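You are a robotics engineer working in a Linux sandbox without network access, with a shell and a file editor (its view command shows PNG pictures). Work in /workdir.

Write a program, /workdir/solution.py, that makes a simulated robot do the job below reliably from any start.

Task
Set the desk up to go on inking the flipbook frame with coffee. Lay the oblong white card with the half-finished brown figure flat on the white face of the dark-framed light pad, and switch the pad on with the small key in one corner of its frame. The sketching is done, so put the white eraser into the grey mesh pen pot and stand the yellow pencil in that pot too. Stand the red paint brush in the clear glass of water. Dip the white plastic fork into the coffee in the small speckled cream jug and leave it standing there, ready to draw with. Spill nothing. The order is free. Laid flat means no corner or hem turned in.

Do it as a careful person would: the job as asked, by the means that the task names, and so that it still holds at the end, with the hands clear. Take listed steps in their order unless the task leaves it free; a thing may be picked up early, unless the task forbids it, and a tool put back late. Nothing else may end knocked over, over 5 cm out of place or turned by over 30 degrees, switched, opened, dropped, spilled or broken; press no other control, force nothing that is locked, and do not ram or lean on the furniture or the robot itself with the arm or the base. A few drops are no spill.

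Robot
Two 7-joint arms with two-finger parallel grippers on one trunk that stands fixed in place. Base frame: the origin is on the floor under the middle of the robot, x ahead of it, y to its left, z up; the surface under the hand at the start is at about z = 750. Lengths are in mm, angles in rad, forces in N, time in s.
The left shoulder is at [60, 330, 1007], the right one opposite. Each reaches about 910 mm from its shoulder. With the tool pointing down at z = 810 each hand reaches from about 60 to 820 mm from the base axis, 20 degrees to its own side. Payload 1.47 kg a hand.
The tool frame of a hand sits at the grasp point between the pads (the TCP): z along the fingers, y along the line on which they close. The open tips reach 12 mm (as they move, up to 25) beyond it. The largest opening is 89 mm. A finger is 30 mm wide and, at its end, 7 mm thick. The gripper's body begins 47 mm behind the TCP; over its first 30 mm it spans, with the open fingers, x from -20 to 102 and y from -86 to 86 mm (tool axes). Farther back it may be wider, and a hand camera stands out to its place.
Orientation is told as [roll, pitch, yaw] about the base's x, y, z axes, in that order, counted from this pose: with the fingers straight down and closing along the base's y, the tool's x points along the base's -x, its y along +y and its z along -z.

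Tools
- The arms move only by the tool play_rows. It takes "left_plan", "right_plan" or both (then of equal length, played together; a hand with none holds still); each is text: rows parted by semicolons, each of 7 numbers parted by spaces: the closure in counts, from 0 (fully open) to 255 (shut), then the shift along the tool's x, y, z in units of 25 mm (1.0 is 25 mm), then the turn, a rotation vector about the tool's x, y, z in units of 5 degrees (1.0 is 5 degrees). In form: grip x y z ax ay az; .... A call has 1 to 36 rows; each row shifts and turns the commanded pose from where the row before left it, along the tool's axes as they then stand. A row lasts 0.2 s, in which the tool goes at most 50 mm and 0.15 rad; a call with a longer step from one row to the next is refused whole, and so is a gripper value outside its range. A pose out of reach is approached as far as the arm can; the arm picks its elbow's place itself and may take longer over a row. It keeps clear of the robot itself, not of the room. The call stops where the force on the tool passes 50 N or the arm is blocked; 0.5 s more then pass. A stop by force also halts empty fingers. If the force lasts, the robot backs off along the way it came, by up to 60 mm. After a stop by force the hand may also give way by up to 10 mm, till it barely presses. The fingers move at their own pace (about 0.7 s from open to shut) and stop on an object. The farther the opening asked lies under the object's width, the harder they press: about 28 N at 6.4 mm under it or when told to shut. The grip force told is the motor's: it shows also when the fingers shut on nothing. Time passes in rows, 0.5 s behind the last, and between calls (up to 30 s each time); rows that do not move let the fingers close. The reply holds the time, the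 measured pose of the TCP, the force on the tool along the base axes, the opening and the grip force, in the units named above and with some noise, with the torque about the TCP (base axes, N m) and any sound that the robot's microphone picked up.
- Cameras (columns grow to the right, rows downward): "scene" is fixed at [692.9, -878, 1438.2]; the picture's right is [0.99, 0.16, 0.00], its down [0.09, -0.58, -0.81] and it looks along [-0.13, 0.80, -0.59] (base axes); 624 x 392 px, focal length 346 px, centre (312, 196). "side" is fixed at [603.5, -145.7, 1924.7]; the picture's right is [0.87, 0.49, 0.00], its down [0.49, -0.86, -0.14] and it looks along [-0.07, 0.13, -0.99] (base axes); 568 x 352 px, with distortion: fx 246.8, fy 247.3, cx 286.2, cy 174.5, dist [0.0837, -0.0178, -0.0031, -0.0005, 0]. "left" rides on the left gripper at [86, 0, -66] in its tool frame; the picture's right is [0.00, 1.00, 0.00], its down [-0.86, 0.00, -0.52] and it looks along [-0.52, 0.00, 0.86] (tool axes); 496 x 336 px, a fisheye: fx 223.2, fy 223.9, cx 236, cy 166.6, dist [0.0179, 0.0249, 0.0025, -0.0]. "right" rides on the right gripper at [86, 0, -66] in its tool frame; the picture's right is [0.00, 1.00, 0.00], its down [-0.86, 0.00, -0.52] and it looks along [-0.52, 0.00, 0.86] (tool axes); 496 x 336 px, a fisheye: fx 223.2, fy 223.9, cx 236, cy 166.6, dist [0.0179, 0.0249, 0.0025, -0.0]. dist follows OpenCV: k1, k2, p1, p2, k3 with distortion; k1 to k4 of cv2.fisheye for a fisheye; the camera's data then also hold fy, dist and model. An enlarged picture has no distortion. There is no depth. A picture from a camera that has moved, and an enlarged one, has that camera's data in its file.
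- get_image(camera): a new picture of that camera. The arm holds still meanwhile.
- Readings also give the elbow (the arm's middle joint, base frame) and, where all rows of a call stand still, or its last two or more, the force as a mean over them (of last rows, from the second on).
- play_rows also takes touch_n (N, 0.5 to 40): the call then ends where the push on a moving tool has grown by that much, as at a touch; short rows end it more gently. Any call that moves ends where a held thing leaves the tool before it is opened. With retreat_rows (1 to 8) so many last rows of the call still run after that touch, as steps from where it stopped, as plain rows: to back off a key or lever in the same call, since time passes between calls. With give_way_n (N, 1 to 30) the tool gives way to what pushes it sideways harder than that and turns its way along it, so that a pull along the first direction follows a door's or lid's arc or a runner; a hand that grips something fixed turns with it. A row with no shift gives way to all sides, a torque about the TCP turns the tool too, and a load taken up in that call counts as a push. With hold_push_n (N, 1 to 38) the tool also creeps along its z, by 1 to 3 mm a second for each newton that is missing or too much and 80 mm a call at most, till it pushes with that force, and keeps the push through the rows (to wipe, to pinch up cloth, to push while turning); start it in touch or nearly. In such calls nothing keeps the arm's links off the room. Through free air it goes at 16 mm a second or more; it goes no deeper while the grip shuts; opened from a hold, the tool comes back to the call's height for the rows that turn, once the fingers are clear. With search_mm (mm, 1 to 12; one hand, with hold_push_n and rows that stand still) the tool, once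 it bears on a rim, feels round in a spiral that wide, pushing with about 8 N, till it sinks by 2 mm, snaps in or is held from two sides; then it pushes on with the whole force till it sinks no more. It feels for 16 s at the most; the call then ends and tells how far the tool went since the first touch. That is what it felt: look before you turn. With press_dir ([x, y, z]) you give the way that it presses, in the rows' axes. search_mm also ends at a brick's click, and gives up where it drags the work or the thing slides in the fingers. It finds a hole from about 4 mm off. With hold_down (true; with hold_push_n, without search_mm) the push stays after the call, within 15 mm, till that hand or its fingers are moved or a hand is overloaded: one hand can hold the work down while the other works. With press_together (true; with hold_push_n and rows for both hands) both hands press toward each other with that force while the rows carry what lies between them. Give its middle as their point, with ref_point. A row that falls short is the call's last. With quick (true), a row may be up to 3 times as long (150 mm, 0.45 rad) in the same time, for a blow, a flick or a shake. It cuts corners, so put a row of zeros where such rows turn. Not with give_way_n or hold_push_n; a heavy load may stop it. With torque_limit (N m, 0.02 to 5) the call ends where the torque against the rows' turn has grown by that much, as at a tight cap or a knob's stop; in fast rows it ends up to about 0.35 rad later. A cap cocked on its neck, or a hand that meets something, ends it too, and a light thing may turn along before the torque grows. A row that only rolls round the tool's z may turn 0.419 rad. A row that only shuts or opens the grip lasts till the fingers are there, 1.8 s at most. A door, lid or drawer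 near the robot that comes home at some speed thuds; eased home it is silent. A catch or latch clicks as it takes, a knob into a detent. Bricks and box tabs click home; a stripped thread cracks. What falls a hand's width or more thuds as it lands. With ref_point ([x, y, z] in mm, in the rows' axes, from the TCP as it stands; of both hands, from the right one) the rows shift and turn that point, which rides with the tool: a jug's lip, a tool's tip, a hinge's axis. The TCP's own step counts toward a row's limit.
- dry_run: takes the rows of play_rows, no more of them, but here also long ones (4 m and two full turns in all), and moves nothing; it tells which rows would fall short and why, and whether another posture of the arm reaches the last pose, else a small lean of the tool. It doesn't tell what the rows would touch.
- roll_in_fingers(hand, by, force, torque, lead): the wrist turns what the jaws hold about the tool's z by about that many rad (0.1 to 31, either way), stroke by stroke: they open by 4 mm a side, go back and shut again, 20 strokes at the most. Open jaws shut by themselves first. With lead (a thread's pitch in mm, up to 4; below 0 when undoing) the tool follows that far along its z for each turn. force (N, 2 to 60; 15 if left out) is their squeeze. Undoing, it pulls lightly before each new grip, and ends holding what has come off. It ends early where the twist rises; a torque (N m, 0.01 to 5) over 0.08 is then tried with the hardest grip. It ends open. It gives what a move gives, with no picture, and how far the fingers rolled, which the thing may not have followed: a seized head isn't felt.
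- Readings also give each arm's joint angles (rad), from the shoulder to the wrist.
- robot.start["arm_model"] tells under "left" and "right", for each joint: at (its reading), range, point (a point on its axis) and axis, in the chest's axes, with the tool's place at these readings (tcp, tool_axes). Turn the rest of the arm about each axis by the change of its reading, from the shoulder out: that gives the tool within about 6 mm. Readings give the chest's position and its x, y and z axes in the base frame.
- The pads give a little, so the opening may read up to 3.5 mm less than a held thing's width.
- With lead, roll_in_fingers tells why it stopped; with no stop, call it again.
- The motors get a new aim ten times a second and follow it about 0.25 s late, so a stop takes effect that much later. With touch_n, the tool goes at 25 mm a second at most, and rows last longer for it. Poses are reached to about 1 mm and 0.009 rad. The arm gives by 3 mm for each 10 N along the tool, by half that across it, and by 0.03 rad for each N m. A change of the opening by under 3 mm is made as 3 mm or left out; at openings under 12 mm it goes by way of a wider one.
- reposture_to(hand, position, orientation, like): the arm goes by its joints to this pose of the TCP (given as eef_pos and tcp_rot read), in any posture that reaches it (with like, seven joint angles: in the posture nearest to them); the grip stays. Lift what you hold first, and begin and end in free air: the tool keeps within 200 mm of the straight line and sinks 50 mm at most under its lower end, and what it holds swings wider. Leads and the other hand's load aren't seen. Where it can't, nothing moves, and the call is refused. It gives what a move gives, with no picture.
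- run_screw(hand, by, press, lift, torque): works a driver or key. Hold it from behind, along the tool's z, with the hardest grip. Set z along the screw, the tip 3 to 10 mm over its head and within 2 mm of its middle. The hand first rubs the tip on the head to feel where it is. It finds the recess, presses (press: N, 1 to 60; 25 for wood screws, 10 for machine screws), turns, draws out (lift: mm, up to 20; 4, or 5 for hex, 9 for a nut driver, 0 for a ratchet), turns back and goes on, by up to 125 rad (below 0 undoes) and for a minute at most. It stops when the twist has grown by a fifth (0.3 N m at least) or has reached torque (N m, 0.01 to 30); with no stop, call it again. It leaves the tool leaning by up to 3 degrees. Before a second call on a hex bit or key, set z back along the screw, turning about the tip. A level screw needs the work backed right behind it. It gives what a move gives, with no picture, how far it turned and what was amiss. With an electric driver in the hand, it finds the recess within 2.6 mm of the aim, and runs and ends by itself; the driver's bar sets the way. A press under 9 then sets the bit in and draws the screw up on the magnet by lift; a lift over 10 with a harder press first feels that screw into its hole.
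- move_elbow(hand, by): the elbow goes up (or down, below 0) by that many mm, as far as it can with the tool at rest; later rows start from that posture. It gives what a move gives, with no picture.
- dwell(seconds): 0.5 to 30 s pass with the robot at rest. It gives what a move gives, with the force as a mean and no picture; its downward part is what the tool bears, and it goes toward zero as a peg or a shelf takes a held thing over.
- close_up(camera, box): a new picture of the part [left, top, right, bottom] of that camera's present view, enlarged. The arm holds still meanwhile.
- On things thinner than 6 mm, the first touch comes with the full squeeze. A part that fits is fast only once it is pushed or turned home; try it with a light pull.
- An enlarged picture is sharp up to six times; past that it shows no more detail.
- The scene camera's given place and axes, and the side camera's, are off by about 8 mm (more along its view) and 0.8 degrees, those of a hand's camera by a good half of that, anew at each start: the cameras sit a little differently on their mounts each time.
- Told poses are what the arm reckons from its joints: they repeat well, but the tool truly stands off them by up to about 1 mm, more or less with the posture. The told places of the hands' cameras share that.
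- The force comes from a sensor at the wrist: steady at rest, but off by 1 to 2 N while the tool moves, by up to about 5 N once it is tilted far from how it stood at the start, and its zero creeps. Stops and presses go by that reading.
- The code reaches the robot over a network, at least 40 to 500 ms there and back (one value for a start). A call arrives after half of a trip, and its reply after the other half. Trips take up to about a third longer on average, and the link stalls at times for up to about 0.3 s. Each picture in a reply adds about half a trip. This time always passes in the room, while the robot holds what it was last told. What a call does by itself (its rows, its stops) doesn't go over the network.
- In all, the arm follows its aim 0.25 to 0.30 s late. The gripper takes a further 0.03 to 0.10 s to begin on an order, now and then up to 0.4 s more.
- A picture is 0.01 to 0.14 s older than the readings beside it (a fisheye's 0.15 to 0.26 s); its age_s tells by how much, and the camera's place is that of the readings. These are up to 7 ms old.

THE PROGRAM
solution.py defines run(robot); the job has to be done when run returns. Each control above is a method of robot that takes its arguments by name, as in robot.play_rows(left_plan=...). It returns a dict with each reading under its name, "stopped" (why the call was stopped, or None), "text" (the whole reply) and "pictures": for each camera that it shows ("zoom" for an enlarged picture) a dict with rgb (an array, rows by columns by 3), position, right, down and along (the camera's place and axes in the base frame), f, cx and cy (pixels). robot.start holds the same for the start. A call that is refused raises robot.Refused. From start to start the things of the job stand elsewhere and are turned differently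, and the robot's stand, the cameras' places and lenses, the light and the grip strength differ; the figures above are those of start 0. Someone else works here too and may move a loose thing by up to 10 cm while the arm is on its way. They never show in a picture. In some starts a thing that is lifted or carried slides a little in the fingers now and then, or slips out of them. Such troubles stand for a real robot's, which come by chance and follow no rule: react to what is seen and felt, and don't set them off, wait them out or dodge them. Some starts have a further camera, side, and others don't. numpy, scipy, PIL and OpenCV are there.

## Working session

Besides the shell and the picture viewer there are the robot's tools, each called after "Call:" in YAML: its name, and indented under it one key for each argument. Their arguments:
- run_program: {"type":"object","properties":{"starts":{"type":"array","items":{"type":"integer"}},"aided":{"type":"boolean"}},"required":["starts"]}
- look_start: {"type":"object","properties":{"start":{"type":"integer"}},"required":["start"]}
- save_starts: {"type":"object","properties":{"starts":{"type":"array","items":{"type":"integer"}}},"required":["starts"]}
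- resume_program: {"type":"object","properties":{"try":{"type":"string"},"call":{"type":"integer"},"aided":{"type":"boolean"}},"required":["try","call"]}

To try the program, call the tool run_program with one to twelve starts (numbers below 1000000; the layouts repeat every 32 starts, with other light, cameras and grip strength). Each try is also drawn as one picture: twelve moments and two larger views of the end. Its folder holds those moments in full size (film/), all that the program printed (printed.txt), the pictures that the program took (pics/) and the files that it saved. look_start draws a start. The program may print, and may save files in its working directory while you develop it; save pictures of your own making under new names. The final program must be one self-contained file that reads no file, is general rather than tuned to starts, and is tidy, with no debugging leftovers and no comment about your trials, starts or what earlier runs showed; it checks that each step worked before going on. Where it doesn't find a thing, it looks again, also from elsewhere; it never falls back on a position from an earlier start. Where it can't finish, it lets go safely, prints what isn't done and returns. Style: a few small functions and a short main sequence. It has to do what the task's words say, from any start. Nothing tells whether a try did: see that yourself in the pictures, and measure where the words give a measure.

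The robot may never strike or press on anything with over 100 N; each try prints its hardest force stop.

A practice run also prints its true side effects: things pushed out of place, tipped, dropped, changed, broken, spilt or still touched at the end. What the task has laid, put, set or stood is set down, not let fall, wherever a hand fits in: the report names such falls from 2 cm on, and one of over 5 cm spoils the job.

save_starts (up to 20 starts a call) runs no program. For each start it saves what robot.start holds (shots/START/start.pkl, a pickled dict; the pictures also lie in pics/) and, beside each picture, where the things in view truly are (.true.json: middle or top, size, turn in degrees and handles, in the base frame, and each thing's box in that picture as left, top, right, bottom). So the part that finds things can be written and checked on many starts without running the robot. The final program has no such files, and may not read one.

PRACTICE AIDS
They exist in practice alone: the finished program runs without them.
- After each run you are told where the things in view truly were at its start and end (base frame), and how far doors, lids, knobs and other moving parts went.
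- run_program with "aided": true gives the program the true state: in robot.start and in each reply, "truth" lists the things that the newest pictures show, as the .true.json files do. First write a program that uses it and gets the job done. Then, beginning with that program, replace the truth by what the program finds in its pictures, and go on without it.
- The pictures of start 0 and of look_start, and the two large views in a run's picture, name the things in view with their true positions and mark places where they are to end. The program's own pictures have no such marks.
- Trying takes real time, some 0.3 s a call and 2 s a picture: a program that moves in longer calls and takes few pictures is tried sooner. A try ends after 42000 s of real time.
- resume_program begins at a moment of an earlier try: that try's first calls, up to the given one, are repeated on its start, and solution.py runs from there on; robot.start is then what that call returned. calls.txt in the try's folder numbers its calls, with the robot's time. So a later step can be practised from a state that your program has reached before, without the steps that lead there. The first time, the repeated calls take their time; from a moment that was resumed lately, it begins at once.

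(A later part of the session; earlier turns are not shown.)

View /workdir/view/a.png

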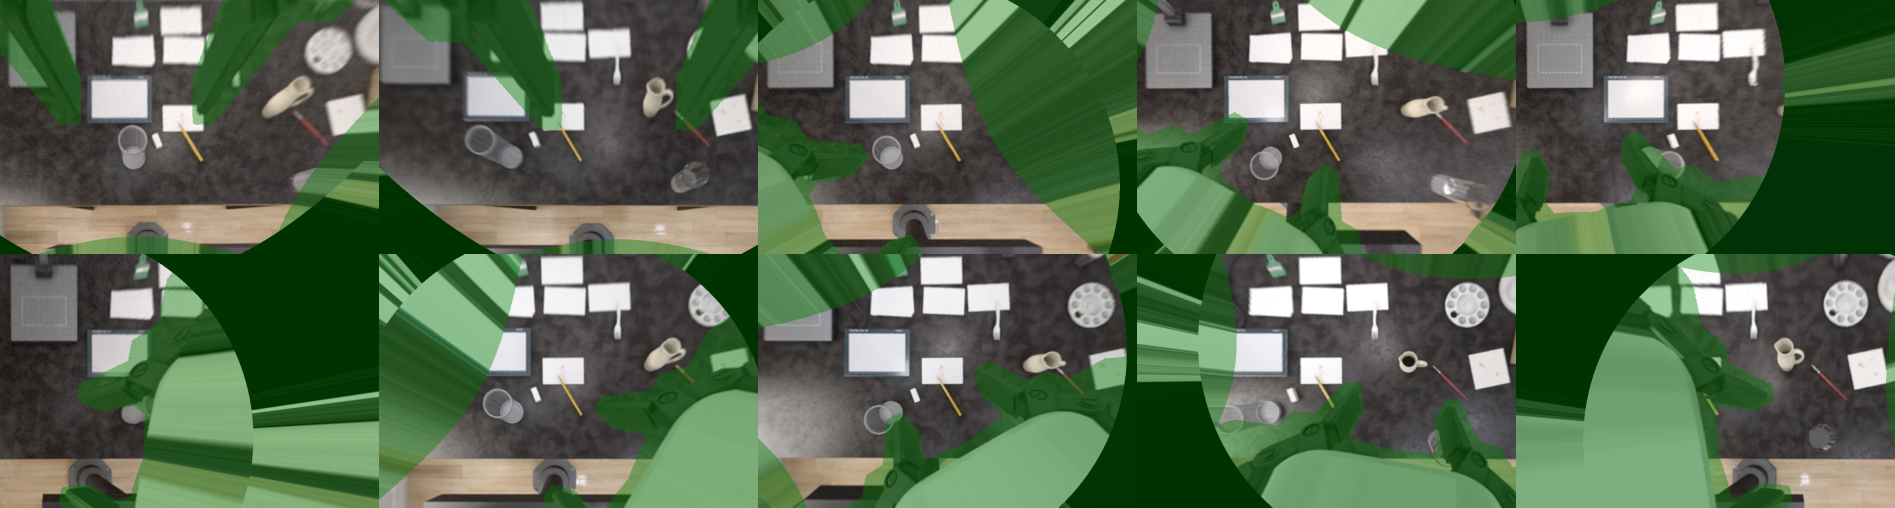

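```bash
cd /workdir; ls -la . src dev data; cat src/10_base.py
```

```text
.:
total 60
drwxr-xr-x 10 agent agent  4096 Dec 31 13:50 .
drwxr-xr-x 22 root  root   4096 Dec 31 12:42 ..
drwxr-xr-x  2 agent agent  4096 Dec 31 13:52 data
drwxr-xr-x  2 agent agent  4096 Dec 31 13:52 dev
drwxr-xr-x  2 agent agent  4096 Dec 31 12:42 pics
drwxr-xr-x 21 agent agent  4096 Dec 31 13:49 runs
drwxr-xr-x 22 agent agent  4096 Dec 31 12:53 shots
-rw-r--r--  1 agent agent 16983 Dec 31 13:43 solution.py
drwxr-xr-x  2 agent agent  4096 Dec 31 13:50 src
drwxr-xr-x  3 agent agent  4096 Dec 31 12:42 start0
drwxr-xr-x  2 agent agent  4096 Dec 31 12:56 view

data:
total 137100
drwxr-xr-x  2 agent agent     4096 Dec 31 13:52 .
drwxr-xr-x 10 agent agent     4096 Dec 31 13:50 ..
-rw-r--r--  1 agent agent 11694295 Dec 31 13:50 11.pkl
-rw-r--r--  1 agent agent 11702983 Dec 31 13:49 12.pkl
-rw-r--r--  1 agent agent 11696064 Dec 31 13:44 13.pkl
-rw-r--r--  1 agent agent 11704343 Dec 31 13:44 14.pkl
-rw-r--r--  1 agent agent 11694047 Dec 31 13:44 2.pkl
-rw-r--r--  1 agent agent 11694250 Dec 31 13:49 3.pkl
-rw-r--r--  1 agent agent 11692654 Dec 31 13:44 4.pkl
-rw-r--r--  1 agent agent 11693823 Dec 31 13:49 5.pkl
-rw-r--r--  1 agent agent 11694524 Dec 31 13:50 6.pkl
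-rw-r--r--  1 agent agent 11694435 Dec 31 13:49 7.pkl
-rw-r--r--  1 agent agent 11693212 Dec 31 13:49 8.pkl
-rw-r--r--  1 agent agent 11692005 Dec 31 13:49 9.pkl
-rw-r--r--  1 agent agent     4117 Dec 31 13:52 cal.pkl

dev:
total 64
drwxr-xr-x  2 agent agent  4096 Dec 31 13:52 .
drwxr-xr-x 10 agent agent  4096 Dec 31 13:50 ..
-rw-r--r--  1 agent agent 16983 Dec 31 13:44 collect_solution.py
-rw-r--r--  1 agent agent  3022 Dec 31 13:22 kin.py
-rw-r--r--  1 agent agent   737 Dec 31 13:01 kin0.py
-rw-r--r--  1 agent agent  2084 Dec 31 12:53 lib0.py
-rw-r--r--  1 agent agent   433 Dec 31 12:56 mont.py
-rw-r--r--  1 agent agent   645 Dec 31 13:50 off.py
-rw-r--r--  1 agent agent  1133 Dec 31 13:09 ortho.py
-rw-r--r--  1 agent agent   660 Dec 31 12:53 summ.py
-rw-r--r--  1 agent agent  1324 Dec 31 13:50 t_cal.py
-rw-r--r--  1 agent agent   827 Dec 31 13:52 t_cal2.py

src:
total 32
drwxr-xr-x  2 agent agent 4096 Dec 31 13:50 .
drwxr-xr-x 10 agent agent 4096 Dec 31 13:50 ..
-rw-r--r--  1 agent agent 6935 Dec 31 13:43 10_base.py
-rw-r--r--  1 agent agent 5732 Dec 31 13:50 20_view.py
-rw-r--r--  1 agent agent 8187 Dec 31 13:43 40_arm.py
"""Set the desk up for inking: card on the lit pad, tools into their pots.

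Lengths are in mm and angles in rad; poses are 4 x 4 matrices in the base frame.
"""
from dataclasses import dataclass, replace
from itertools import product

import cv2
import numpy as np
from scipy import ndimage
from scipy.optimize import least_squares
from scipy.spatial.distance import cdist
from scipy.spatial.transform import Rotation

DEG = np.pi / 180
UP = np.array([0.0, 0.0, 1.0])
DESK_Z = 750.0


class Failed(Exception):
    """A step did not work out; it may be tried again after a new look."""


# ---------------------------------------------------------------- geometry

def heading(yaw):
    return np.array([np.cos(yaw), np.sin(yaw), 0.0])


def bearing(vector):
    return np.arctan2(vector[1], vector[0])


def wrap(angle):
    return (angle + np.pi) % (2 * np.pi) - np.pi


def on_desk(xy, height=0.0):
    return np.array([xy[0], xy[1], DESK_Z + height])


def turn(axis, angle):
    """Rotation matrices about the coordinate axis 0, 1 or 2."""
    angle = np.asarray(angle, float)
    j, k = (axis + 1) % 3, (axis + 2) % 3
    matrix = np.zeros(angle.shape + (3, 3))
    matrix[..., axis, axis] = 1
    matrix[..., j, j] = matrix[..., k, k] = np.cos(angle)
    matrix[..., k, j], matrix[..., j, k] = np.sin(angle), -np.sin(angle)
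    return matrix


def axes_from(z, x):
    """Right-handed axes with the given z, and x as near to the given one as may be."""
    z = z / np.linalg.norm(z)
    y = np.cross(z, x)
    y /= np.linalg.norm(y)
    return np.stack([np.cross(y, z), y, z], axis=1)


def leaning(yaw, tilt):
    """Tool axes with the fingers tilted from straight down toward a heading, x on that side."""
    ahead = heading(yaw)
    return axes_from(ahead * np.sin(tilt) - UP * np.cos(tilt), ahead * np.cos(tilt) + UP * np.sin(tilt))


def pose_of(axes, place, point=(0, 0, 0)):
    """The pose with these axes that has its own `point` at `place`."""
    pose = np.eye(4)
    pose[:3, :3] = axes
    pose[:3, 3] = place - axes @ point
    return pose


def shifted(pose, shift):
    return pose_of(pose[:3, :3], pose[:3, 3] + shift)


def apply(pose, points):
    return np.asarray(points) @ pose[:3, :3].T + pose[:3, 3]


def steps_between(start, end, step, angle_step=0.12):
    """Evenly spaced poses that lead from start (left out) to end."""
    shift = end[:3, 3] - start[:3, 3]
    spin = Rotation.from_matrix(start[:3, :3].T @ end[:3, :3]).as_rotvec()
    count = int(max(np.linalg.norm(shift) / step, np.linalg.norm(spin) / angle_step)) + 1
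    return [pose_of(start[:3, :3] @ Rotation.from_rotvec(spin * s).as_matrix(), start[:3, 3] + shift * s)
            for s in np.arange(1, count + 1) / count]


# ---------------------------------------------------------------- arm model

SHOULDER = {"left": np.array([60.0, 330.0, 1007.0]), "right": np.array([60.0, -330.0, 1007.0])}
JOINT_SIGN = {"left": np.array([-1, 1, -1, 1, -1, 1, -1]), "right": np.ones(7)}
JOINT_LOW = np.array([-3.054, -2.024, -3.054, -0.052, -3.054, -1.658, -3.054])
JOINT_HIGH = np.array([3.054, 2.059, 3.054, 3.159, 3.054, 3.106, 3.054])
UPPER_ARM = np.array([52.5, 0.0, 293.0])
FOREARM = np.array([-77.5, 0.0, 342.5])
WRIST_TO_TCP = np.array([-76.0, 0.0, 246.8])
ELBOW_STRAIGHT = 0.39984
FULL_OPENING = 89.0
FINGER_REACH = 25.0
FINGER_HALF_WIDTH = 15.0
CAMERA_IN_TOOL = pose_of(axes_from(np.array([-0.517, 0, 0.856]), [0, 1, 0]), np.array([86.0, 0, -66.0]))


def forward(side, joints):
    """Elbow, wrist, TCP and tool axes for an array of postures."""
    q = np.moveaxis(joints * JOINT_SIGN[side], -1, 0)
    upper = turn(2, q[0]) @ turn(1, q[1]) @ turn(2, q[2])
    fore = upper @ turn(1, q[3])
    hand = fore @ turn(2, q[4]) @ turn(1, q[5])
    elbow = SHOULDER[side] + upper @ UPPER_ARM
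    wrist = elbow + fore @ FOREARM
    return elbow, wrist, wrist + hand @ WRIST_TO_TCP, hand @ turn(2, q[6] + np.pi)


def inverse(side, pose):
    """The postures that reach a pose, solved in closed form for a sweep of the last joint."""
    q7 = np.linspace(-2.95, 2.95, 200)
    hand = pose[:3, :3] @ turn(2, -q7 - np.pi)
    span = pose[:3, 3] - hand @ WRIST_TO_TCP - SHOULDER[side]
    a, b = np.linalg.norm(UPPER_ARM), np.linalg.norm(FOREARM)
    found = []
    with np.errstate(invalid="ignore"):
        q4 = ELBOW_STRAIGHT + np.arccos(((span ** 2).sum(1) - a * a - b * b) / (2 * a * b))
        along_fore = (turn(1, -q4) @ UPPER_ARM + FOREARM)[:, 2]
        x, y, z = np.einsum("nji,nj->in", hand, span)
        for wrist_flip, flip in product((1, -1), repeat=2):
            q6 = wrist_flip * np.arccos(along_fore / np.hypot(x, z)) - np.arctan2(x, z)
            q5 = np.pi - np.arctan2(y, x * np.cos(q6) + z * np.sin(q6))
            upper = hand @ turn(1, -q6) @ turn(2, -q5) @ turn(1, -q4)
            q1 = np.arctan2(flip * upper[:, 1, 2], flip * upper[:, 0, 2])
            q3 = np.arctan2(flip * upper[:, 2, 1], -flip * upper[:, 2, 0])
            found.append(np.stack([q1, flip * np.arccos(upper[:, 2, 2]), q3, q4, wrap(q5), wrap(q6), q7], 1))
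    joints = np.concatenate(found) * JOINT_SIGN[side]
    inside = ((joints > JOINT_LOW + 0.1) & (joints < JOINT_HIGH - 0.1)).all(1)
    return joints[inside & (joints[:, 3] > ELBOW_STRAIGHT + 0.3)]


def strain(side, joints):
    """How awkward postures are: near a joint's end, stretched out, twisted or with the elbow low."""
    margin = np.minimum(joints - JOINT_LOW, JOINT_HIGH - joints)
    elbow, wrist = (point - SHOULDER[side] for point in forward(side, joints)[:2])
    sideways = np.cross(UP, wrist)
    swivel = np.arctan2((elbow * sideways).sum(1) * np.linalg.norm(wrist, axis=1),
                        (elbow * np.cross(wrist, sideways)).sum(1))
    return (3 * np.maximum(0.35 - margin, 0).sum(1) + 3 * np.maximum(ELBOW_STRAIGHT + 0.6 - joints[:, 3], 0)
            + swivel ** 2 + np.maximum(np.abs(joints[:, 2]) - 1.5, 0))


def hand_balls(opening):
    """Balls (x, y, z, radius) in the tool frame that cover the hand, but for its fingertips."""
    finger, link = opening / 2 + 5, 40 + 0.42 * opening
    pairs = [(0, finger, 0, 14), (0, finger, -22, 14), (0, link, -48, 13), (0, 26, -75, 30), (0, 20, -120, 38)]
    single = [(-36, 0, -78, 18), (-36, 0, -105, 18), (88, 0, -70, 24), (58, 0, -98, 16),
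              (0, 0, -160, 48), (0, 0, -205, 48), (0, 0, -247, 52)]
    return np.array(pairs + [(x, -y, z, r) for x, y, z, r in pairs] + single, float)


def arm_balls(side, joints, tool_balls):
    """Centres (posture, ball, xyz) and radii of balls that cover the arm and the given tool balls."""
    elbow, wrist, tcp, axes = forward(side, joints)
    links = [elbow + s * (wrist - elbow) for s in np.linspace(0, 1, 5)] + [(elbow + SHOULDER[side]) / 2]
    tool = tcp[:, None] + tool_balls[:, :3] @ axes.transpose(0, 2, 1)
    return (np.concatenate([np.stack(links, 1), tool], 1),
            np.concatenate([[80, 80, 75, 70, 62, 75], tool_balls[:, 3]]))
```

```bash
cd /workdir; cat src/20_view.py src/40_arm.py; cat dev/off.py
```

```text
# ---------------------------------------------------------------- pictures

class Grid:
    """A raster over the desk: rows run along x, columns along y."""

    def __init__(self, low, high, cell):
        self.low, self.cell = np.array(low[:2], float), cell
        self.x, self.y = np.meshgrid(np.arange(low[0], high[0], cell), np.arange(low[1], high[1], cell),
                                     indexing="ij")

    @classmethod
    def around(cls, centre, reach, cell):
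        return cls(centre[:2] - reach, centre[:2] + reach, cell)

    def points(self, height):
        return np.stack([self.x, self.y, np.full(self.x.shape, DESK_Z + height)], -1)

    def place(self, index):
        return on_desk(self.low + np.asarray(index) * self.cell)


class View:
    """A picture from a hand camera, with the camera's corrected pose."""

    def __init__(self, picture, arm):
        self.picture, self.arm, self.opening = picture, arm, float(arm.read("grip_width"))
        axes = np.stack([picture[name] for name in ("right", "down", "along")], 1)
        self.told_pose = pose_of(axes, np.array(picture["position"]))
        self.rgb = np.asarray(picture["rgb"], np.float32)

    @property
    def pose(self):
        return self.told_pose @ self.arm.camera_error

    def pixels(self, points):
        """Pixel places of points in the base frame; those outside the lens's field lie off the picture."""
        lens = self.picture
        local = apply(np.linalg.inv(self.pose), points)
        off_axis = np.linalg.norm(local[..., :2], axis=-1) + 1e-9
        angle = np.arctan2(off_axis, local[..., 2])
        if lens.get("model") == "fisheye":
            radius = angle * np.polyval([*lens["dist"][::-1], 1], angle ** 2)
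        else:
            radius = np.tan(angle)
        radius = np.where(angle < 1.1, radius, 3.0)
        focal = np.array([lens["f"], lens.get("fy", lens["f"])])
        return local[..., :2] * (radius / off_axis)[..., None] * focal + [lens["cx"], lens["cy"]]

    def unblocked(self):
        """Mask of the pixels that the camera's own hand leaves free."""
        mask = np.ones(self.rgb.shape[:2], np.uint8)
        tool, half = self.told_pose @ np.linalg.inv(CAMERA_IN_TOOL), self.opening / 2
        reach = FINGER_REACH - 13 * (self.opening / FULL_OPENING) ** 3
        boxes = [((-18, 18), (half - 2, half + 13), (-35, reach + 3)),
                 ((-18, 18), (half - 10, half + 26), (-50, reach - 38)),
                 ((-18, 18), (half, half + 50), (-55, -38)), ((0, 27), (0, 62), (-55, -44))]
        for box, side in product(boxes, (1, -1)):
            corners = np.array(list(product(*(np.linspace(*span, 6) for span in box)))) * [1, side, 1]
            cv2.fillConvexPoly(mask, cv2.convexHull(self.pixels(apply(tool, corners)).astype(np.int32)), 0)
        return mask

    def sample(self, points):
        """Colours seen at a raster of points, and the mask of the points that are in sight."""
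        where = self.pixels(points).astype(np.float32)
        colours = cv2.remap(self.rgb, where, None, cv2.INTER_LINEAR, borderMode=cv2.BORDER_REPLICATE)
        return colours, cv2.remap(self.unblocked(), where, None, cv2.INTER_NEAREST) > 0


def matched_corners(first, second, grid):
    """Places on the desk's plane of the same corners as two views see them."""
    images, usable = [], True
    for view in (first, second):
        colours, seen = view.sample(grid.points(0))
        grey = colours.mean(2)
        dark, bright = np.percentile(grey[seen], [25, 97])
        images.append((255 * np.clip((grey - dark) / (0.8 * (bright - dark)), 0, 1)).astype(np.uint8))
        near = np.linalg.norm(grid.points(0) - view.pose[:3, 3], axis=2) < 680
        usable = usable & near & ndimage.minimum_filter(seen, 25)
    here = cv2.goodFeaturesToTrack(images[0], 60, 0.1, 12, mask=usable.astype(np.uint8), blockSize=7)
    if here is None:
        return np.zeros((2, 0, 3))
    there, found, misfit = cv2.calcOpticalFlowPyrLK(*images, here, None, winSize=(21, 21), maxLevel=2)
    good = (found[:, 0] > 0) & (misfit[:, 0] < 14)
    return np.array([[grid.place(p[0, ::-1]) for p in places[good]] for places in (here, there)]).reshape(2, -1, 3)


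def mount_error(views, grid):
    """How a hand camera sits off its told pose: the offset that makes its views of the desk agree."""
    poses, rays = [], []
    for first, second in product(views, repeat=2):
        if first is not second:
            for pair in zip(*matched_corners(first, second, grid)):
                poses.append([first.told_pose, second.told_pose])
                rays.append([apply(np.linalg.inv(view.pose), place) for view, place in zip((first, second), pair)])
    if len(rays) < 30:
        return views[0].arm.camera_error
    poses, rays = np.array(poses), np.array(rays)

    def offset(values):
        return pose_of(Rotation.from_rotvec(values[3:] * 0.3 * DEG).as_matrix(), values[:3] * 3)

    def misfit(values, on_plane):
        cameras = poses @ offset(values)
        slope = np.einsum("pvij,pvj->pvi", cameras[..., :3, :3], rays)
        slope = slope[..., :2] / slope[..., 2:]
        hits = cameras[..., :2, 3] + slope * (DESK_Z - cameras[..., 2:3, 3])
        apart, parallax = hits[:, 0] - hits[:, 1], slope[:, 0] - slope[:, 1]
        parallax /= np.linalg.norm(parallax, axis=1, keepdims=True)
        across = apart[:, 0] * parallax[:, 1] - apart[:, 1] * parallax[:, 0]
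        return np.concatenate([across, on_plane * (apart * parallax).sum(1), np.tile(values / 5, 25)])

    values = np.zeros(6)
    for on_plane, scale in ((0.2, 3.0), (1.0, 0.7)):
        values = least_squares(misfit, values, args=(on_plane,), loss="cauchy", f_scale=scale).x
    return offset(values)


# ---------------------------------------------------------------- moving an arm

ROBOT_POSTS = [(60, 330, 70, 1070), (60, -330, 70, 1070), (-100, 0, 45, 2000)]
HEADROOM = ([470, 490, 700, 730], [1520, 1330, 1330, 1220])  # x, and the height under the lamps there


class Arm:
    """One arm with its gripper and camera. `desk` knows what stands in its way."""

    def __init__(self, desk, side):
        self.desk, self.side = desk, side
        self.opening = FULL_OPENING
        self.load = np.zeros((0, 4))
        self.camera_error = np.eye(4)
        self.aim = self.pose

    def read(self, name):
        return np.array(self.desk.readings[f"{self.side}_{name}"], float)

    @property
    def pose(self):
        axes = Rotation.from_euler("xyz", self.read("tcp_rot")).as_matrix() @ turn(1, np.pi)
        return pose_of(axes, self.read("eef_pos"))

    @property
    def joints(self):
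        return self.read("joint angles")

    @property
    def other(self):
        return next(arm for arm in self.desk.arms if arm is not self)

    def clearance(self, joints, tool_balls, mind_other=True):
        """The least gap, for each posture, to the desk, the lamps, standing things and the other arm."""
        centres, radii = arm_balls(self.side, joints, tool_balls)
        x, y, z = np.moveaxis(centres, -1, 0)
        gap = np.minimum(z - DESK_Z + 8, np.interp(x + radii, *HEADROOM) - z + 20)
        for post_x, post_y, radius, top in ROBOT_POSTS + self.desk.posts():
            beside, above = np.hypot(x - post_x, y - post_y) - radius, z - top
            gap = np.minimum(gap, np.hypot(np.maximum(beside, 0), np.maximum(above, 0))
                             + np.minimum(np.maximum(beside, above), 0))
        if mind_other:
            others, sizes = arm_balls(self.other.side, self.other.joints[None], hand_balls(FULL_OPENING))
            apart = cdist(centres.reshape(-1, 3), others[0]) - sizes - 10
            gap = np.minimum(gap, apart.min(1).reshape(gap.shape))
        gap[:, 5] = np.inf  # the upper arm joins its own post
        return (gap - radii).min(1)

    def posture_for(self, poses, opening, gap=4.0):
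        """(cost, joints): the best posture at the first pose from which the tool can go straight
        through the others, or None."""
        way = poses[:1] + [p for a, b in zip(poses, poses[1:]) for p in steps_between(a, b, 70, 0.4)]
        joints = cost = None
        for pose in reversed(way):
            options = inverse(self.side, pose)
            if not len(options):
                return None
            if joints is None:
                joints, cost = options, np.zeros(len(options))
            else:
                jump = cdist(joints, options)
                smooth = jump.min(1) < 0.9
                joints, cost = options[jump.argmin(1)][smooth], cost[smooth]
            room = self.clearance(joints, hand_balls(opening), mind_other=False)
            cost = np.maximum(cost, strain(self.side, joints) + np.maximum(gap + 12 - room, 0) / 12)
            keep = (room > gap) & (cost < 4)
            if not keep.any():
                return None
            joints, cost = joints[keep], cost[keep]
        best = np.argmin(cost + 0.08 * np.abs(joints - self.joints).sum(1))
        return cost[best], joints[best]

    def route_to(self, goal):
        """Postures to pass, with straight moves of the joints between them, to get to `goal`."""
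        start, rng = self.joints, np.random.default_rng(0)
        balls = np.vstack([hand_balls(self.opening), [(0, 0, 15, 20)], self.load])
        ends = self.clearance(np.array([start, goal]), balls)
        share = np.linspace(0, 1, 16)[:, None, None]
        for spread, count in ((0, 1), (0.25, 60), (0.5, 120), (0.8, 200), (1.2, 300)):
            noise = rng.normal(0, spread, (1, count, 7)) + rng.normal(0, spread / 2, (2, count, 7))
            vias = start + np.array([0.25, 0.75])[:, None, None] * (goal - start) + noise
            stops = [start + 0 * vias[0], *np.clip(vias, JOINT_LOW + 0.15, JOINT_HIGH - 0.15), goal + 0 * vias[0]]
            path = np.concatenate([a + share * (b - a) for a, b in zip(stops, stops[1:])])
            room = self.clearance(path.reshape(-1, 7), balls).reshape(-1, count)
            wanted = np.minimum(*(end - 3 + 60 * np.abs(path - q)[..., :6].max(2) for end, q in zip(ends, (start, goal))))
            good = (room > np.minimum(wanted, 30)).all(0) & (path[..., 3].min(0) > ELBOW_STRAIGHT + 0.1)
            if good.any():
                length = np.linalg.norm(np.diff(path, axis=0), axis=2).sum(0)
                best = np.where(good, length, np.inf).argmin()
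                return [stop[best] for stop in stops[1:]] if spread else [goal]
        raise Failed(f"the {self.side} arm has no free way")

    def reposture(self, goal, splits=2):
        """Move by the joints; a stretch that the robot refuses is halved."""
        _, _, tcp, axes = forward(self.side, goal)
        angles = Rotation.from_matrix(axes @ turn(1, np.pi)).as_euler("xyz")
        try:
            reply = self.desk.call("reposture_to", hand=self.side, position=tcp.tolist(),
                                   orientation=angles.tolist(), like=goal.tolist())
        except Failed:
            if not splits:
                raise
            self.reposture((self.joints + goal) / 2, splits - 1)
            self.reposture(goal, splits - 1)
            return
        self.aim = self.pose
        if reply["stopped"]:
            raise Failed(reply["stopped"])

    def travel(self, goal):
        """Go to a posture through free air, with the other arm out of the way."""
        self.other.park()
        for stop in self.route_to(goal):
            self.reposture(stop)

    def park(self):
        """Fold the arm up beside the robot, off the desk."""
        goal = np.array([-0.6, -0.6, 0, 2.2, 0, 1.3, self.joints[6]])
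        if np.abs(goal - self.joints).max() > 0.3:
            for stop in self.route_to(goal):
                self.reposture(stop)

    def move(self, *poses, step=25.0, opening=None, **options):
        """Move straight through the poses, `step` mm a row. Returns why it stopped early, or None."""
        self.opening = self.opening if opening is None else opening
        grip = round(255 * (1 - self.opening / FULL_OPENING))
        way = [self.aim]
        for pose in poses or [self.aim]:
            way += steps_between(way[-1], pose, step)
        rows = []
        for before, after in zip(way, way[1:]):
            change = np.linalg.inv(before) @ after
            spin = Rotation.from_matrix(change[:3, :3]).as_rotvec() / (5 * DEG)
            rows.append(" ".join([str(grip)] + [f"{v:.4f}" for v in (*change[:3, 3] / 25, *spin)]))
        for first in range(0, len(rows), 36):
            plan = {f"{self.side}_plan": ";".join(rows[first:first + 36])}
            stopped = self.desk.call("play_rows", **plan, **options)["stopped"]
            if stopped:
                self.aim = self.pose
                if "touch_n" not in options:
                    raise Failed(stopped)
                return stopped
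        self.aim = way[-1]
        if np.linalg.norm(self.pose[:3, 3] - self.aim[:3, 3]) > 10:
            self.aim = self.pose
            raise Failed(f"the {self.side} hand fell short of its aim")
        return None

    def view_posture(self, target, distance):
        """(cost, joints) with the camera looking down at a point, clear of the fingers, or None."""
        outward = bearing(target - SHOULDER[self.side])
        sight = pose_of(turn(1, -17 * DEG), CAMERA_IN_TOOL[:3, 3])
        options = []
        for slant, roll in product(np.array([0, 15, 30, 45]) * DEG, np.arange(8) * 45 * DEG):
            if options and min(o[0] for o in options) < 3 * slant + 0.3:
                break
            eye = pose_of(leaning(outward, slant) @ turn(2, roll), target, (0, 0, distance))
            found = self.posture_for([eye @ np.linalg.inv(sight)], FULL_OPENING, gap=25)
            if found:
                options.append((found[0] + 3 * slant + 0.05 * np.abs(found[1] - self.joints).sum(), found[1]))
        return min(options, key=lambda o: o[0], default=None)


import pickle,glob,time,sys,types
src=''.join(open(f).read() for f in sorted(glob.glob('/workdir/src/*.py')))
exec(src)
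np.set_printoptions(precision=1,suppress=True,linewidth=170)
class FA:
    def __init__(s): s.camera_error=np.eye(4)
    def read(s,n): return 89
STARTS=sorted(int(f.split('/')[-1][:-4]) for f in glob.glob('/workdir/data/[0-9]*.pkl'))
def load(s,cal=True):
    D=pickle.load(open(f'/workdir/data/{s}.pkl','rb'));A={'left':FA(),'right':FA()}
    for d in D: d['view']=View(d['pic'],A[d['side']])
    if cal:
        C=pickle.load(open('/workdir/data/cal.pkl','rb'))
        for h in A: A[h].camera_error=C[s,h]
    return D,A
```

```bash
cd /workdir; sed -n '/^class Desk/,$p' dev/collect_solution.py; cat dev/summ.py dev/mont.py dev/t_cal.py dev/t_cal2.py; ls runs; ls runs/* | head -40; ls shots/0 shots/0/pics; python dev/summ.py | head -60
```

```text
class Desk:
    def __init__(s,robot):
        s.robot=robot;s.readings=dict(robot.start);s.arms=[Arm(s,'left'),Arm(s,'right')];s.T={}
        s.upd(robot.start)
    def upd(s,o):
        for t in o.get('truth',[]): s.T[t['name']]=t
    def call(s,n,**k):
        try: o=getattr(s.robot,n)(**k)
        except s.robot.Refused as e: print('REF',n,e);raise Failed(str(e))
        s.readings.update(o);s.upd(o);return o
    def posts(s): return [(*s.T[n]['centre'][:2],50,850) for n in ('pen pot','rinsing glass','small coffee jug') if n in s.T]
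def run(robot):
    d=Desk(robot);out=[]
    def save(tag,arm,p):
        out.append(dict(tag=tag,side=arm.side,pic=p,truth=dict(d.T),pose=arm.pose))
    for a in d.arms: save('start',a,robot.start['pictures'][a.side])
    for a in d.arms:
        sg=1 if a.side=='left' else -1
        for x,y,yaw,sl in ((400,60,-60,0),(600,40,-30,5),(600,380,10,5),(400,430,80,0)):
            cam=pose_of(leaning(sg*yaw*DEG,sl*DEG)@turn(2,np.pi/2),np.array([x,sg*y,1150.]))
            f=a.posture_for([cam@np.linalg.inv(CAMERA_IN_TOOL)],89)
            a.travel(f[1]);save('survey',a,d.call('get_image',camera=a.side)['pictures'][a.side])
        for n,h,D in ((('light pad face',9,330),('half-inked card',0,260),('pen pot',98,220),('pencil',0,260),('eraser',0,260)) if sg>0 else (('stained plastic fork',0,260),('small coffee jug',80,220),('paint brush',0,260),('rinsing glass',92,220))):
            t=d.T[n];c=t.get('centre',t.get('top'));t0=time.time()
            f=a.view_posture(on_desk(np.array(c[:2])+np.random.normal(0,5,2),h),D)
            if not f: print('noview',n);continue
            try: a.travel(f[1])
            except Failed as e: print(n,e);continue
            save(n,a,d.call('close_up',camera=a.side,box=[124,0,348,224])['pictures']['zoom'])
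    pickle.dump(out,open('data.pkl','wb'))
import json,glob,sys,pickle,numpy as np
def truth(s):
    T={}
    for f in glob.glob(f'/workdir/shots/{s}/pics/*.true.json'):
        for t in json.load(open(f))['things']: T[t['name']]=t
    return T
if __name__=='__main__':
  for s in sorted(int(p.split('/')[-1]) for p in glob.glob('/workdir/shots/*')):
    T=truth(s); d=pickle.load(open(f'/workdir/shots/{s}/start.pkl','rb'))
    print('==',s,list(d['pictures']),d['chest position'],d['left_eef_pos'],d['right_eef_pos'],d['pictures']['scene']['position'])
    print('  ', ' | '.join(f"{n.split()[-1]} {[int(x) for x in t.get('centre',t.get('top'))]} {int(t.get('yaw',0))}" for n,t in sorted(T.items())))
import sys,glob
from PIL import Image,ImageDraw
out=sys.argv[1]; cols=int(sys.argv[2]); fs=sys.argv[3:]
ims=[Image.open(f).convert('RGB') for f in fs]
w=max(i.width for i in ims); h=max(i.height for i in ims)
W=Image.new('RGB',(w*cols,h*((len(ims)+cols-1)//cols)))
for k,(i,f) in enumerate(zip(ims,fs)):
    W.paste(i,(w*(k%cols),h*(k//cols))); ImageDraw.Draw(W).text((w*(k%cols)+2,h*(k//cols)+2),f[-36:],fill=(0,255,0))
W.save(out)
exec(open('/workdir/dev/off.py').read())
G=Grid((150,-800),(1100,620),1.5);C={}
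def cen(v,c,h,r):
    g=Grid.around(np.array(c),r,0.5);col,seen=v.sample(g.points(h));gr=col.min(2)
    m=gr>0.5*(np.percentile(gr,97)+np.percentile(gr,20));m=ndimage.binary_fill_holes(m);m=cv2.morphologyEx(m.astype(np.uint8),cv2.MORPH_OPEN,np.ones((50,50)))
    L,n=ndimage.label(m);k=L[L.shape[0]//2,L.shape[1]//2]
    if not k or not seen[ndimage.binary_dilation(L==k,iterations=6)].all(): return np.full(2,np.nan)
    return g.place(ndimage.center_of_mass(L==k))[:2]-c[:2]
for s in STARTS:
    D,A=load(s,False)
    for h in A:
        t=time.time();V=[d['view'] for d in D if d['side']==h and d['tag'] in('start','survey')]
        T=D[-1]['truth']
        tests=[(d['view'],T['light pad face']['top'],9,130) for d in D if d['tag']=='light pad face' and h=='left']+[(d['view'],T['half-inked card']['centre'],0,110) for d in D if d['tag']=='half-inked card' and h=='left']+[(v,T['half-inked card']['centre'],0,110) for v in (V[0],V[2])]
        e0=[cen(*x) for x in tests]
        E=A[h].camera_error=C[s,h]=mount_error(V,G)
        print(s,h,E[:3,3],Rotation.from_matrix(E[:3,:3]).as_rotvec()/DEG*10,'before',np.ravel(e0),'after',np.ravel([cen(*x) for x in tests]),round(time.time()-t,1))
pickle.dump(C,open('/workdir/data/cal.pkl','wb'))
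exec(open('/workdir/dev/off.py').read())
G=Grid((150,-800),(1100,620),1.5)
for s in (2,9,13):
    D,A=load(s)
    for h in A:
        V=[d['view'] for d in D if d['side']==h and d['tag'] in('start','survey')]
        o=[]
        for i in range(5):
            for j in range(i+1,5):
                a,b=matched_corners(V[i],V[j],G)
                if len(a): o.append(f'{i}{j}:{len(a)} {np.median(a-b,0)[:2]} {np.median(np.abs(a-b-np.median(a-b,0))[:,:2]):.1f}')
        print(s,h,' '.join(o))
D,A=load(2);ims=[]
for d in D:
    if d['tag'] in('start','survey'):
        c,m=d['view'].sample(G.points(0));c=255*(c/255)**.7;c[~m]=c[~m]*.6+[0,50,0];ims.append(cv2.resize(c[::-1,::-1],None,fx=.4,fy=.4,interpolation=cv2.INTER_AREA))
cv2.imwrite('/workdir/view/a.png',np.vstack([np.hstack(ims[:5]),np.hstack(ims[5:])])[...,::-1])
002_start0
003_start0
004_start1
005_start4
006_start4
007_start4
008_start14
009_start13
009_start14
009_start2
009_start4
010_start11
010_start12
010_start3
010_start5
010_start6
010_start7
010_start8
010_start9
runs/002_start0:
calls.txt
film
film.png
pics
printed.txt
solution.py

runs/003_start0:
calls.txt
film
film.png
pics
printed.txt
solution.py

runs/004_start1:
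calls.txt
film
film.png
pics
printed.txt
solution.py

runs/005_start4:
calls.txt
film
film.png
pics
printed.txt
solution.py

runs/006_start4:
calls.txt
film
film.png
pics
printed.txt
solution.py

shots/0:
pics
start.pkl

shots/0/pics:
000_left.json
000_left.png
000_left.true.json
000_right.json
000_right.png
000_right.true.json
000_scene.json
000_scene.png
000_scene.true.json
000_side.json
000_side.png
000_side.true.json
== 0 ['scene', 'right', 'left', 'side'] [-0.0, 0.0, 1007.0] [377.8, 100.7, 1106.6] [362.8, -146.1, 1083.1] [ 692.9 -878.  1438.2]
   eraser [389, -54, 755] -15 | card [660, -20, 750] 0 | face [725, 220, 759] -90 | brush [690, -473, 753] 3 | pot [577, 370, 799] -101 | pencil [398, 59, 754] -48 | glass [525, -449, 796] 51 | jug [790, -223, 790] -104 | fork [612, -108, 756] -54
== 1 ['scene', 'right', 'left', 'side'] [0.0, -0.1, 1006.8] [364.9, 142.2, 1121.6] [335.0, -202.9, 1165.4] [ 377.3  701.4 1597.1]
   eraser [449, 130, 755] -168 | card [660, -20, 750] 0 | face [725, 220, 759] -90 | brush [751, -455, 753] -82 | pot [437, 309, 799] 127 | pencil [486, -38, 754] 140 | glass [609, -430, 796] -177 | jug [677, -260, 790] 108 | fork [437, -206, 756] -143
== 2 ['scene', 'right', 'left', 'side'] [-0.0, 0.2, 1007.0] [377.4, 104.9, 1069.9] [366.8, -282.3, 1102.5] [ 766.2 -701.5 1735.5]
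   eraser [569, 30, 755] 21 | card [660, -70, 750] 0 | face [725, 170, 759] -90 | brush [617, -552, 753] -134 | pot [505, 118, 799] -152 | pencil [570, -93, 754] -149 | glass [409, -506, 796] -50 | jug [680, -410, 790] -98 | fork [848, -272, 756] -1
== 3 ['scene', 'right', 'left', 'side'] [0.1, -0.1, 1007.0] [350.8, 174.6, 1146.7] [369.3, -129.9, 1132.3] [ 461.4  552.1 1751.2]
   eraser [422, -148, 755] 39 | card [660, -20, 750] 0 | face [725, 220, 759] -90 | brush [709, -427, 753] 29 | pot [622, 418, 799] -137 | pencil [568, 197, 754] -74 | glass [462, -259, 796] 134 | jug [886, -351, 790] 61 | fork [408, 9, 756] 104
== 4 ['scene', 'right', 'left', 'side'] [-0.1, -0.0, 1007.0] [432.4, 165.1, 1061.7] [354.0, -166.8, 1115.5] [ 879.9 -908.1 2035.4]
   eraser [647, -128, 755] -150 | card [710, -20, 750] 0 | face [775, 220, 759] -90 | brush [709, -280, 753] 178 | pot [558, 458, 799] -1 | pencil [443, 176, 754] -127 | glass [560, -558, 796] -148 | jug [811, 16, 790] 79 | fork [442, -247, 756] 151
== 5 ['scene', 'right', 'left', 'side'] [-0.0, 0.1, 1006.9] [432.0, 165.5, 1062.0] [383.7, -258.3, 1124.3] [ 760.6  722.5 1513.3]
   eraser [530, 117, 755] -80 | card [660, -71, 750] 0 | pad [725, 170, 754] -90 | face [725, 170, 759] -90 | brush [752, -443, 753] -33 | pot [371, 306, 799] 118 | pencil [742, -77, 754] -14 | glass [542, -530, 796] -55 | jug [617, -243, 790] -88 | fork [416, -287, 756] -107
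== 6 ['scene', 'right', 'left', 'side'] [-0.1, 0.1, 1006.9] [355.7, 163.7, 1107.0] [403.6, -227.1, 1070.9] [ 856.8 -592.2 1823.7]
   eraser [377, 131, 755] -91 | card [660, -20, 750] 0 | face [725, 220, 759] -90 | brush [748, -466, 753] -57 | pot [448, 396, 799] -108 | pencil [788, 21, 754] -17 | glass [396, -455, 796] -42 | jug [899, -337, 790] 70 | fork [579, -141, 756] -113
== 7 ['scene', 'right', 'left', 'side'] [-0.2, -0.0, 1007.0] [371.7, 123.6, 1124.5] [390.9, -248.7, 1116.1] [1013.7 -762.5 1592.3]
   eraser [561, -152, 755] 58 | card [660, -20, 750] 0 | face [725, 220, 759] -90 | brush [830, -317, 753] -166 | pot [466, 322, 799] 20 | pencil [379, -125, 754] -129 | glass [554, -507, 796] -94 | jug [792, -107, 790] 172 | fork [550, -349, 756] 174
== 8 ['scene', 'right', 'left', 'side'] [-0.0, 0.1, 1007.1] [379.6, 96.3, 1132.1] [384.1, -258.3, 1079.1] [ 967.  -628.8 1828. ]
   eraser [451, -49, 755] -102 | card [660, -70, 750] 0 | face [725, 170, 759] -90 | brush [757, -471, 753] -15 | pot [400, 410, 799] 31 | pencil [404, -177, 754] -175 | glass [424, -617, 796] -44 | jug [804, -184, 790] -88 | fork [600, -132, 756] -156
== 9 ['scene', 'right', 'left', 'side'] [-0.2, 0.0, 1007.3] [371.6, 122.7, 1151.4] [366.7, -137.9, 1114.3] [ 681.1 -820.3 1506.5]
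   eraser [637, 42, 756] -15 | card [710, -20, 750] 0 | face [775, 220, 759] -90 | brush [792, -321, 753] -14 | pot [542, 445, 799] 141 | pencil [510, 171, 754] -69 | glass [598, -431, 796] -67 | jug [794, -212, 790] -99 | fork [556, -224, 756] -153
== 10 ['scene', 'right', 'left', 'side'] [-0.0, -0.0, 1007.1] [381.5, 88.3, 1109.7] [378.7, -265.4, 1125.2] [ 666.9 -724.  1710. ]
   eraser [370, -31, 755] 101 | card [660, -70, 750] 0 | face [725, 170, 759] -90 | brush [641, -311, 753] 36 | pot [410, 270, 799] 84 | pencil [448, -110, 754] -91 | glass [552, -467, 796] -172 | jug [808, -47, 790] 25 | fork [396, -290, 755] -179
== 11 ['scene', 'right', 'left', 'side'] [-0.1, -0.0, 1007.0] [369.9, 127.4, 1147.0] [412.8, -209.3, 1085.7] [ 859.3  763.  1513.1]
   eraser [634, -114, 755] -71 | card [710, -72, 750] 0 | face [775, 170, 759] -90 | brush [796, -412, 753] -157 | pot [695, 359, 799] -46 | pencil [600, -18, 754] 10 | glass [726, -278, 796] -2 | jug [841, -149, 790] -143 | fork [582, -366, 756] -86
== 12 ['scene', 'right', 'left', 'side'] [0.0, 0.0, 1006.9] [370.9, 125.6, 1130.9] [411.8, -210.7, 1060.4] [ 754.5 -596.4 1720.7]
   eraser [407, -11, 755] 81 | card [560, -20, 750] 0 | face [625, 220, 759] -90 | brush [695, -381, 753] 11 | pot [356, 225, 799] -20 | pencil [710, -39, 754] 2 | glass [436, -512, 796] 54 | jug [636, -263, 790] -36 | fork [516, -126, 756] -175
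== 13 ['scene', 'right', 'left', 'side'] [0.0, 0.1, 1007.0] [378.6, 102.0, 1079.8] [333.0, -205.9, 1121.1] [  783.4 -1370.9  2098.4]
   eraser [512, -121, 755] -37 | card [610, -20, 750] 0 | face [675, 220, 759] -90 | brush [680, -465, 753] 119 | pot [541, 42, 799] -101 | pencil [363, 50, 754] 101 | glass [361, -202, 796] 106 | jug [606, -285, 790] 34 | fork [735, -24, 756] 67
== 14 ['scene', 'right', 'left', 'side'] [0.1, 0.1, 1007.0] [359.0, 156.2, 1098.5] [429.1, -173.4, 1074.7] [ 609.8 -692.4 1708.5]
   eraser [258, 4, 755] 27 | card [510, 30, 750] 0 | pad [575, 270, 754] -90 | face [575, 270, 759] -90 | brush [780, -333, 753] -126 | pot [358, 343, 799] -150 | pencil [372, 116, 754] 33 | glass [447, -454, 796] 6 | jug [598, -252, 790] -6 | fork [583, -59, 756] 131
== 15 ['scene', 'right', 'left', 'side'] [0.0, -0.0, 1007.0] [371.5, 125.1, 1098.3] [353.7, -168.0, 1154.6] [ 575.7 -763.6 1605.3]
   eraser [373, 104, 755] 66 | card [610, -20, 750] 0 | face [675, 220, 759] -90 | brush [805, -332, 753] 101 | pot [476, 271, 799] 57 | pencil [541, -23, 754] 44 | glass [355, -311, 796] -10 | jug [585, -350, 790] -123 | fork [352, -132, 756] 49
== 16 ['scene', 'right', 'left', 'side'] [0.0, 0.1, 1007.1] [365.8, 140.4, 1087.5] [355.3, -164.5, 1154.2] [ 900.2 1029.9 1598. ]
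   eraser [491, -176, 755] 1 | card [710, -20, 750] 0 | face [775, 220, 759] -90 | brush [635, -180, 753] 162 | pot [457, 300, 799] -50 | pencil [614, -59, 754] 84 | glass [578, -539, 796] -74 | jug [809, -114, 790] 65 | fork [622, -251, 756] -174
== 17 ['scene', 'right', 'left', 'side'] [0.1, -0.0, 1007.0] [367.8, 135.5, 1097.8] [420.1, -193.9, 1081.1] [ 859.5 -809.3 1565.3]
   eraser [600, 28, 755] 90 | card [660, -20, 750] 0 | face [725, 220, 759] -90 | brush [591, -346, 753] 81 | pot [384, 365, 799] -126 | pencil [562, -79, 754] 35 | glass [602, -504, 796] 91 | jug [779, -79, 790] 142 | fork [416, -279, 756] -4
== 18 ['scene', 'right', 'left', 'side'] [-0.1, 0.1, 1007.0] [437.4, 150.6, 1061.5] [350.5, -175.1, 1131.8] [ 965.  -661.8 1636.8]
   eraser [383, -216, 755] -84 | card [660, -70, 750] 0 | pad [725, 170, 754] -90 | face [725, 170, 759] -90 | brush [806, -403, 753] -44 | pot [569, 120, 799] -17 | pencil [469, 59, 754] 95 | glass [567, -382, 796] -94 | jug [776, -76, 790] 6 | fork [519, -252, 756] -109
== 19 ['scene', 'right', 'left', 'side'] [-0.1, 0.1, 1007.0] [380.8, 92.2, 1134.4] [329.1, -212.9, 1153.5] [ 889.1 -597.8 1740.6]
   eraser [518, -46, 755] -156 | card [610, -70, 750] 0 | face [675, 170, 759] -90 | brush [671, -476, 753] 70 | pot [598, 384, 799] -9 | pencil [471, 45, 754] 147 | glass [475, -486, 796] 132 | jug [734, -166, 790] -71 | fork [385, -304, 756] -6
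```

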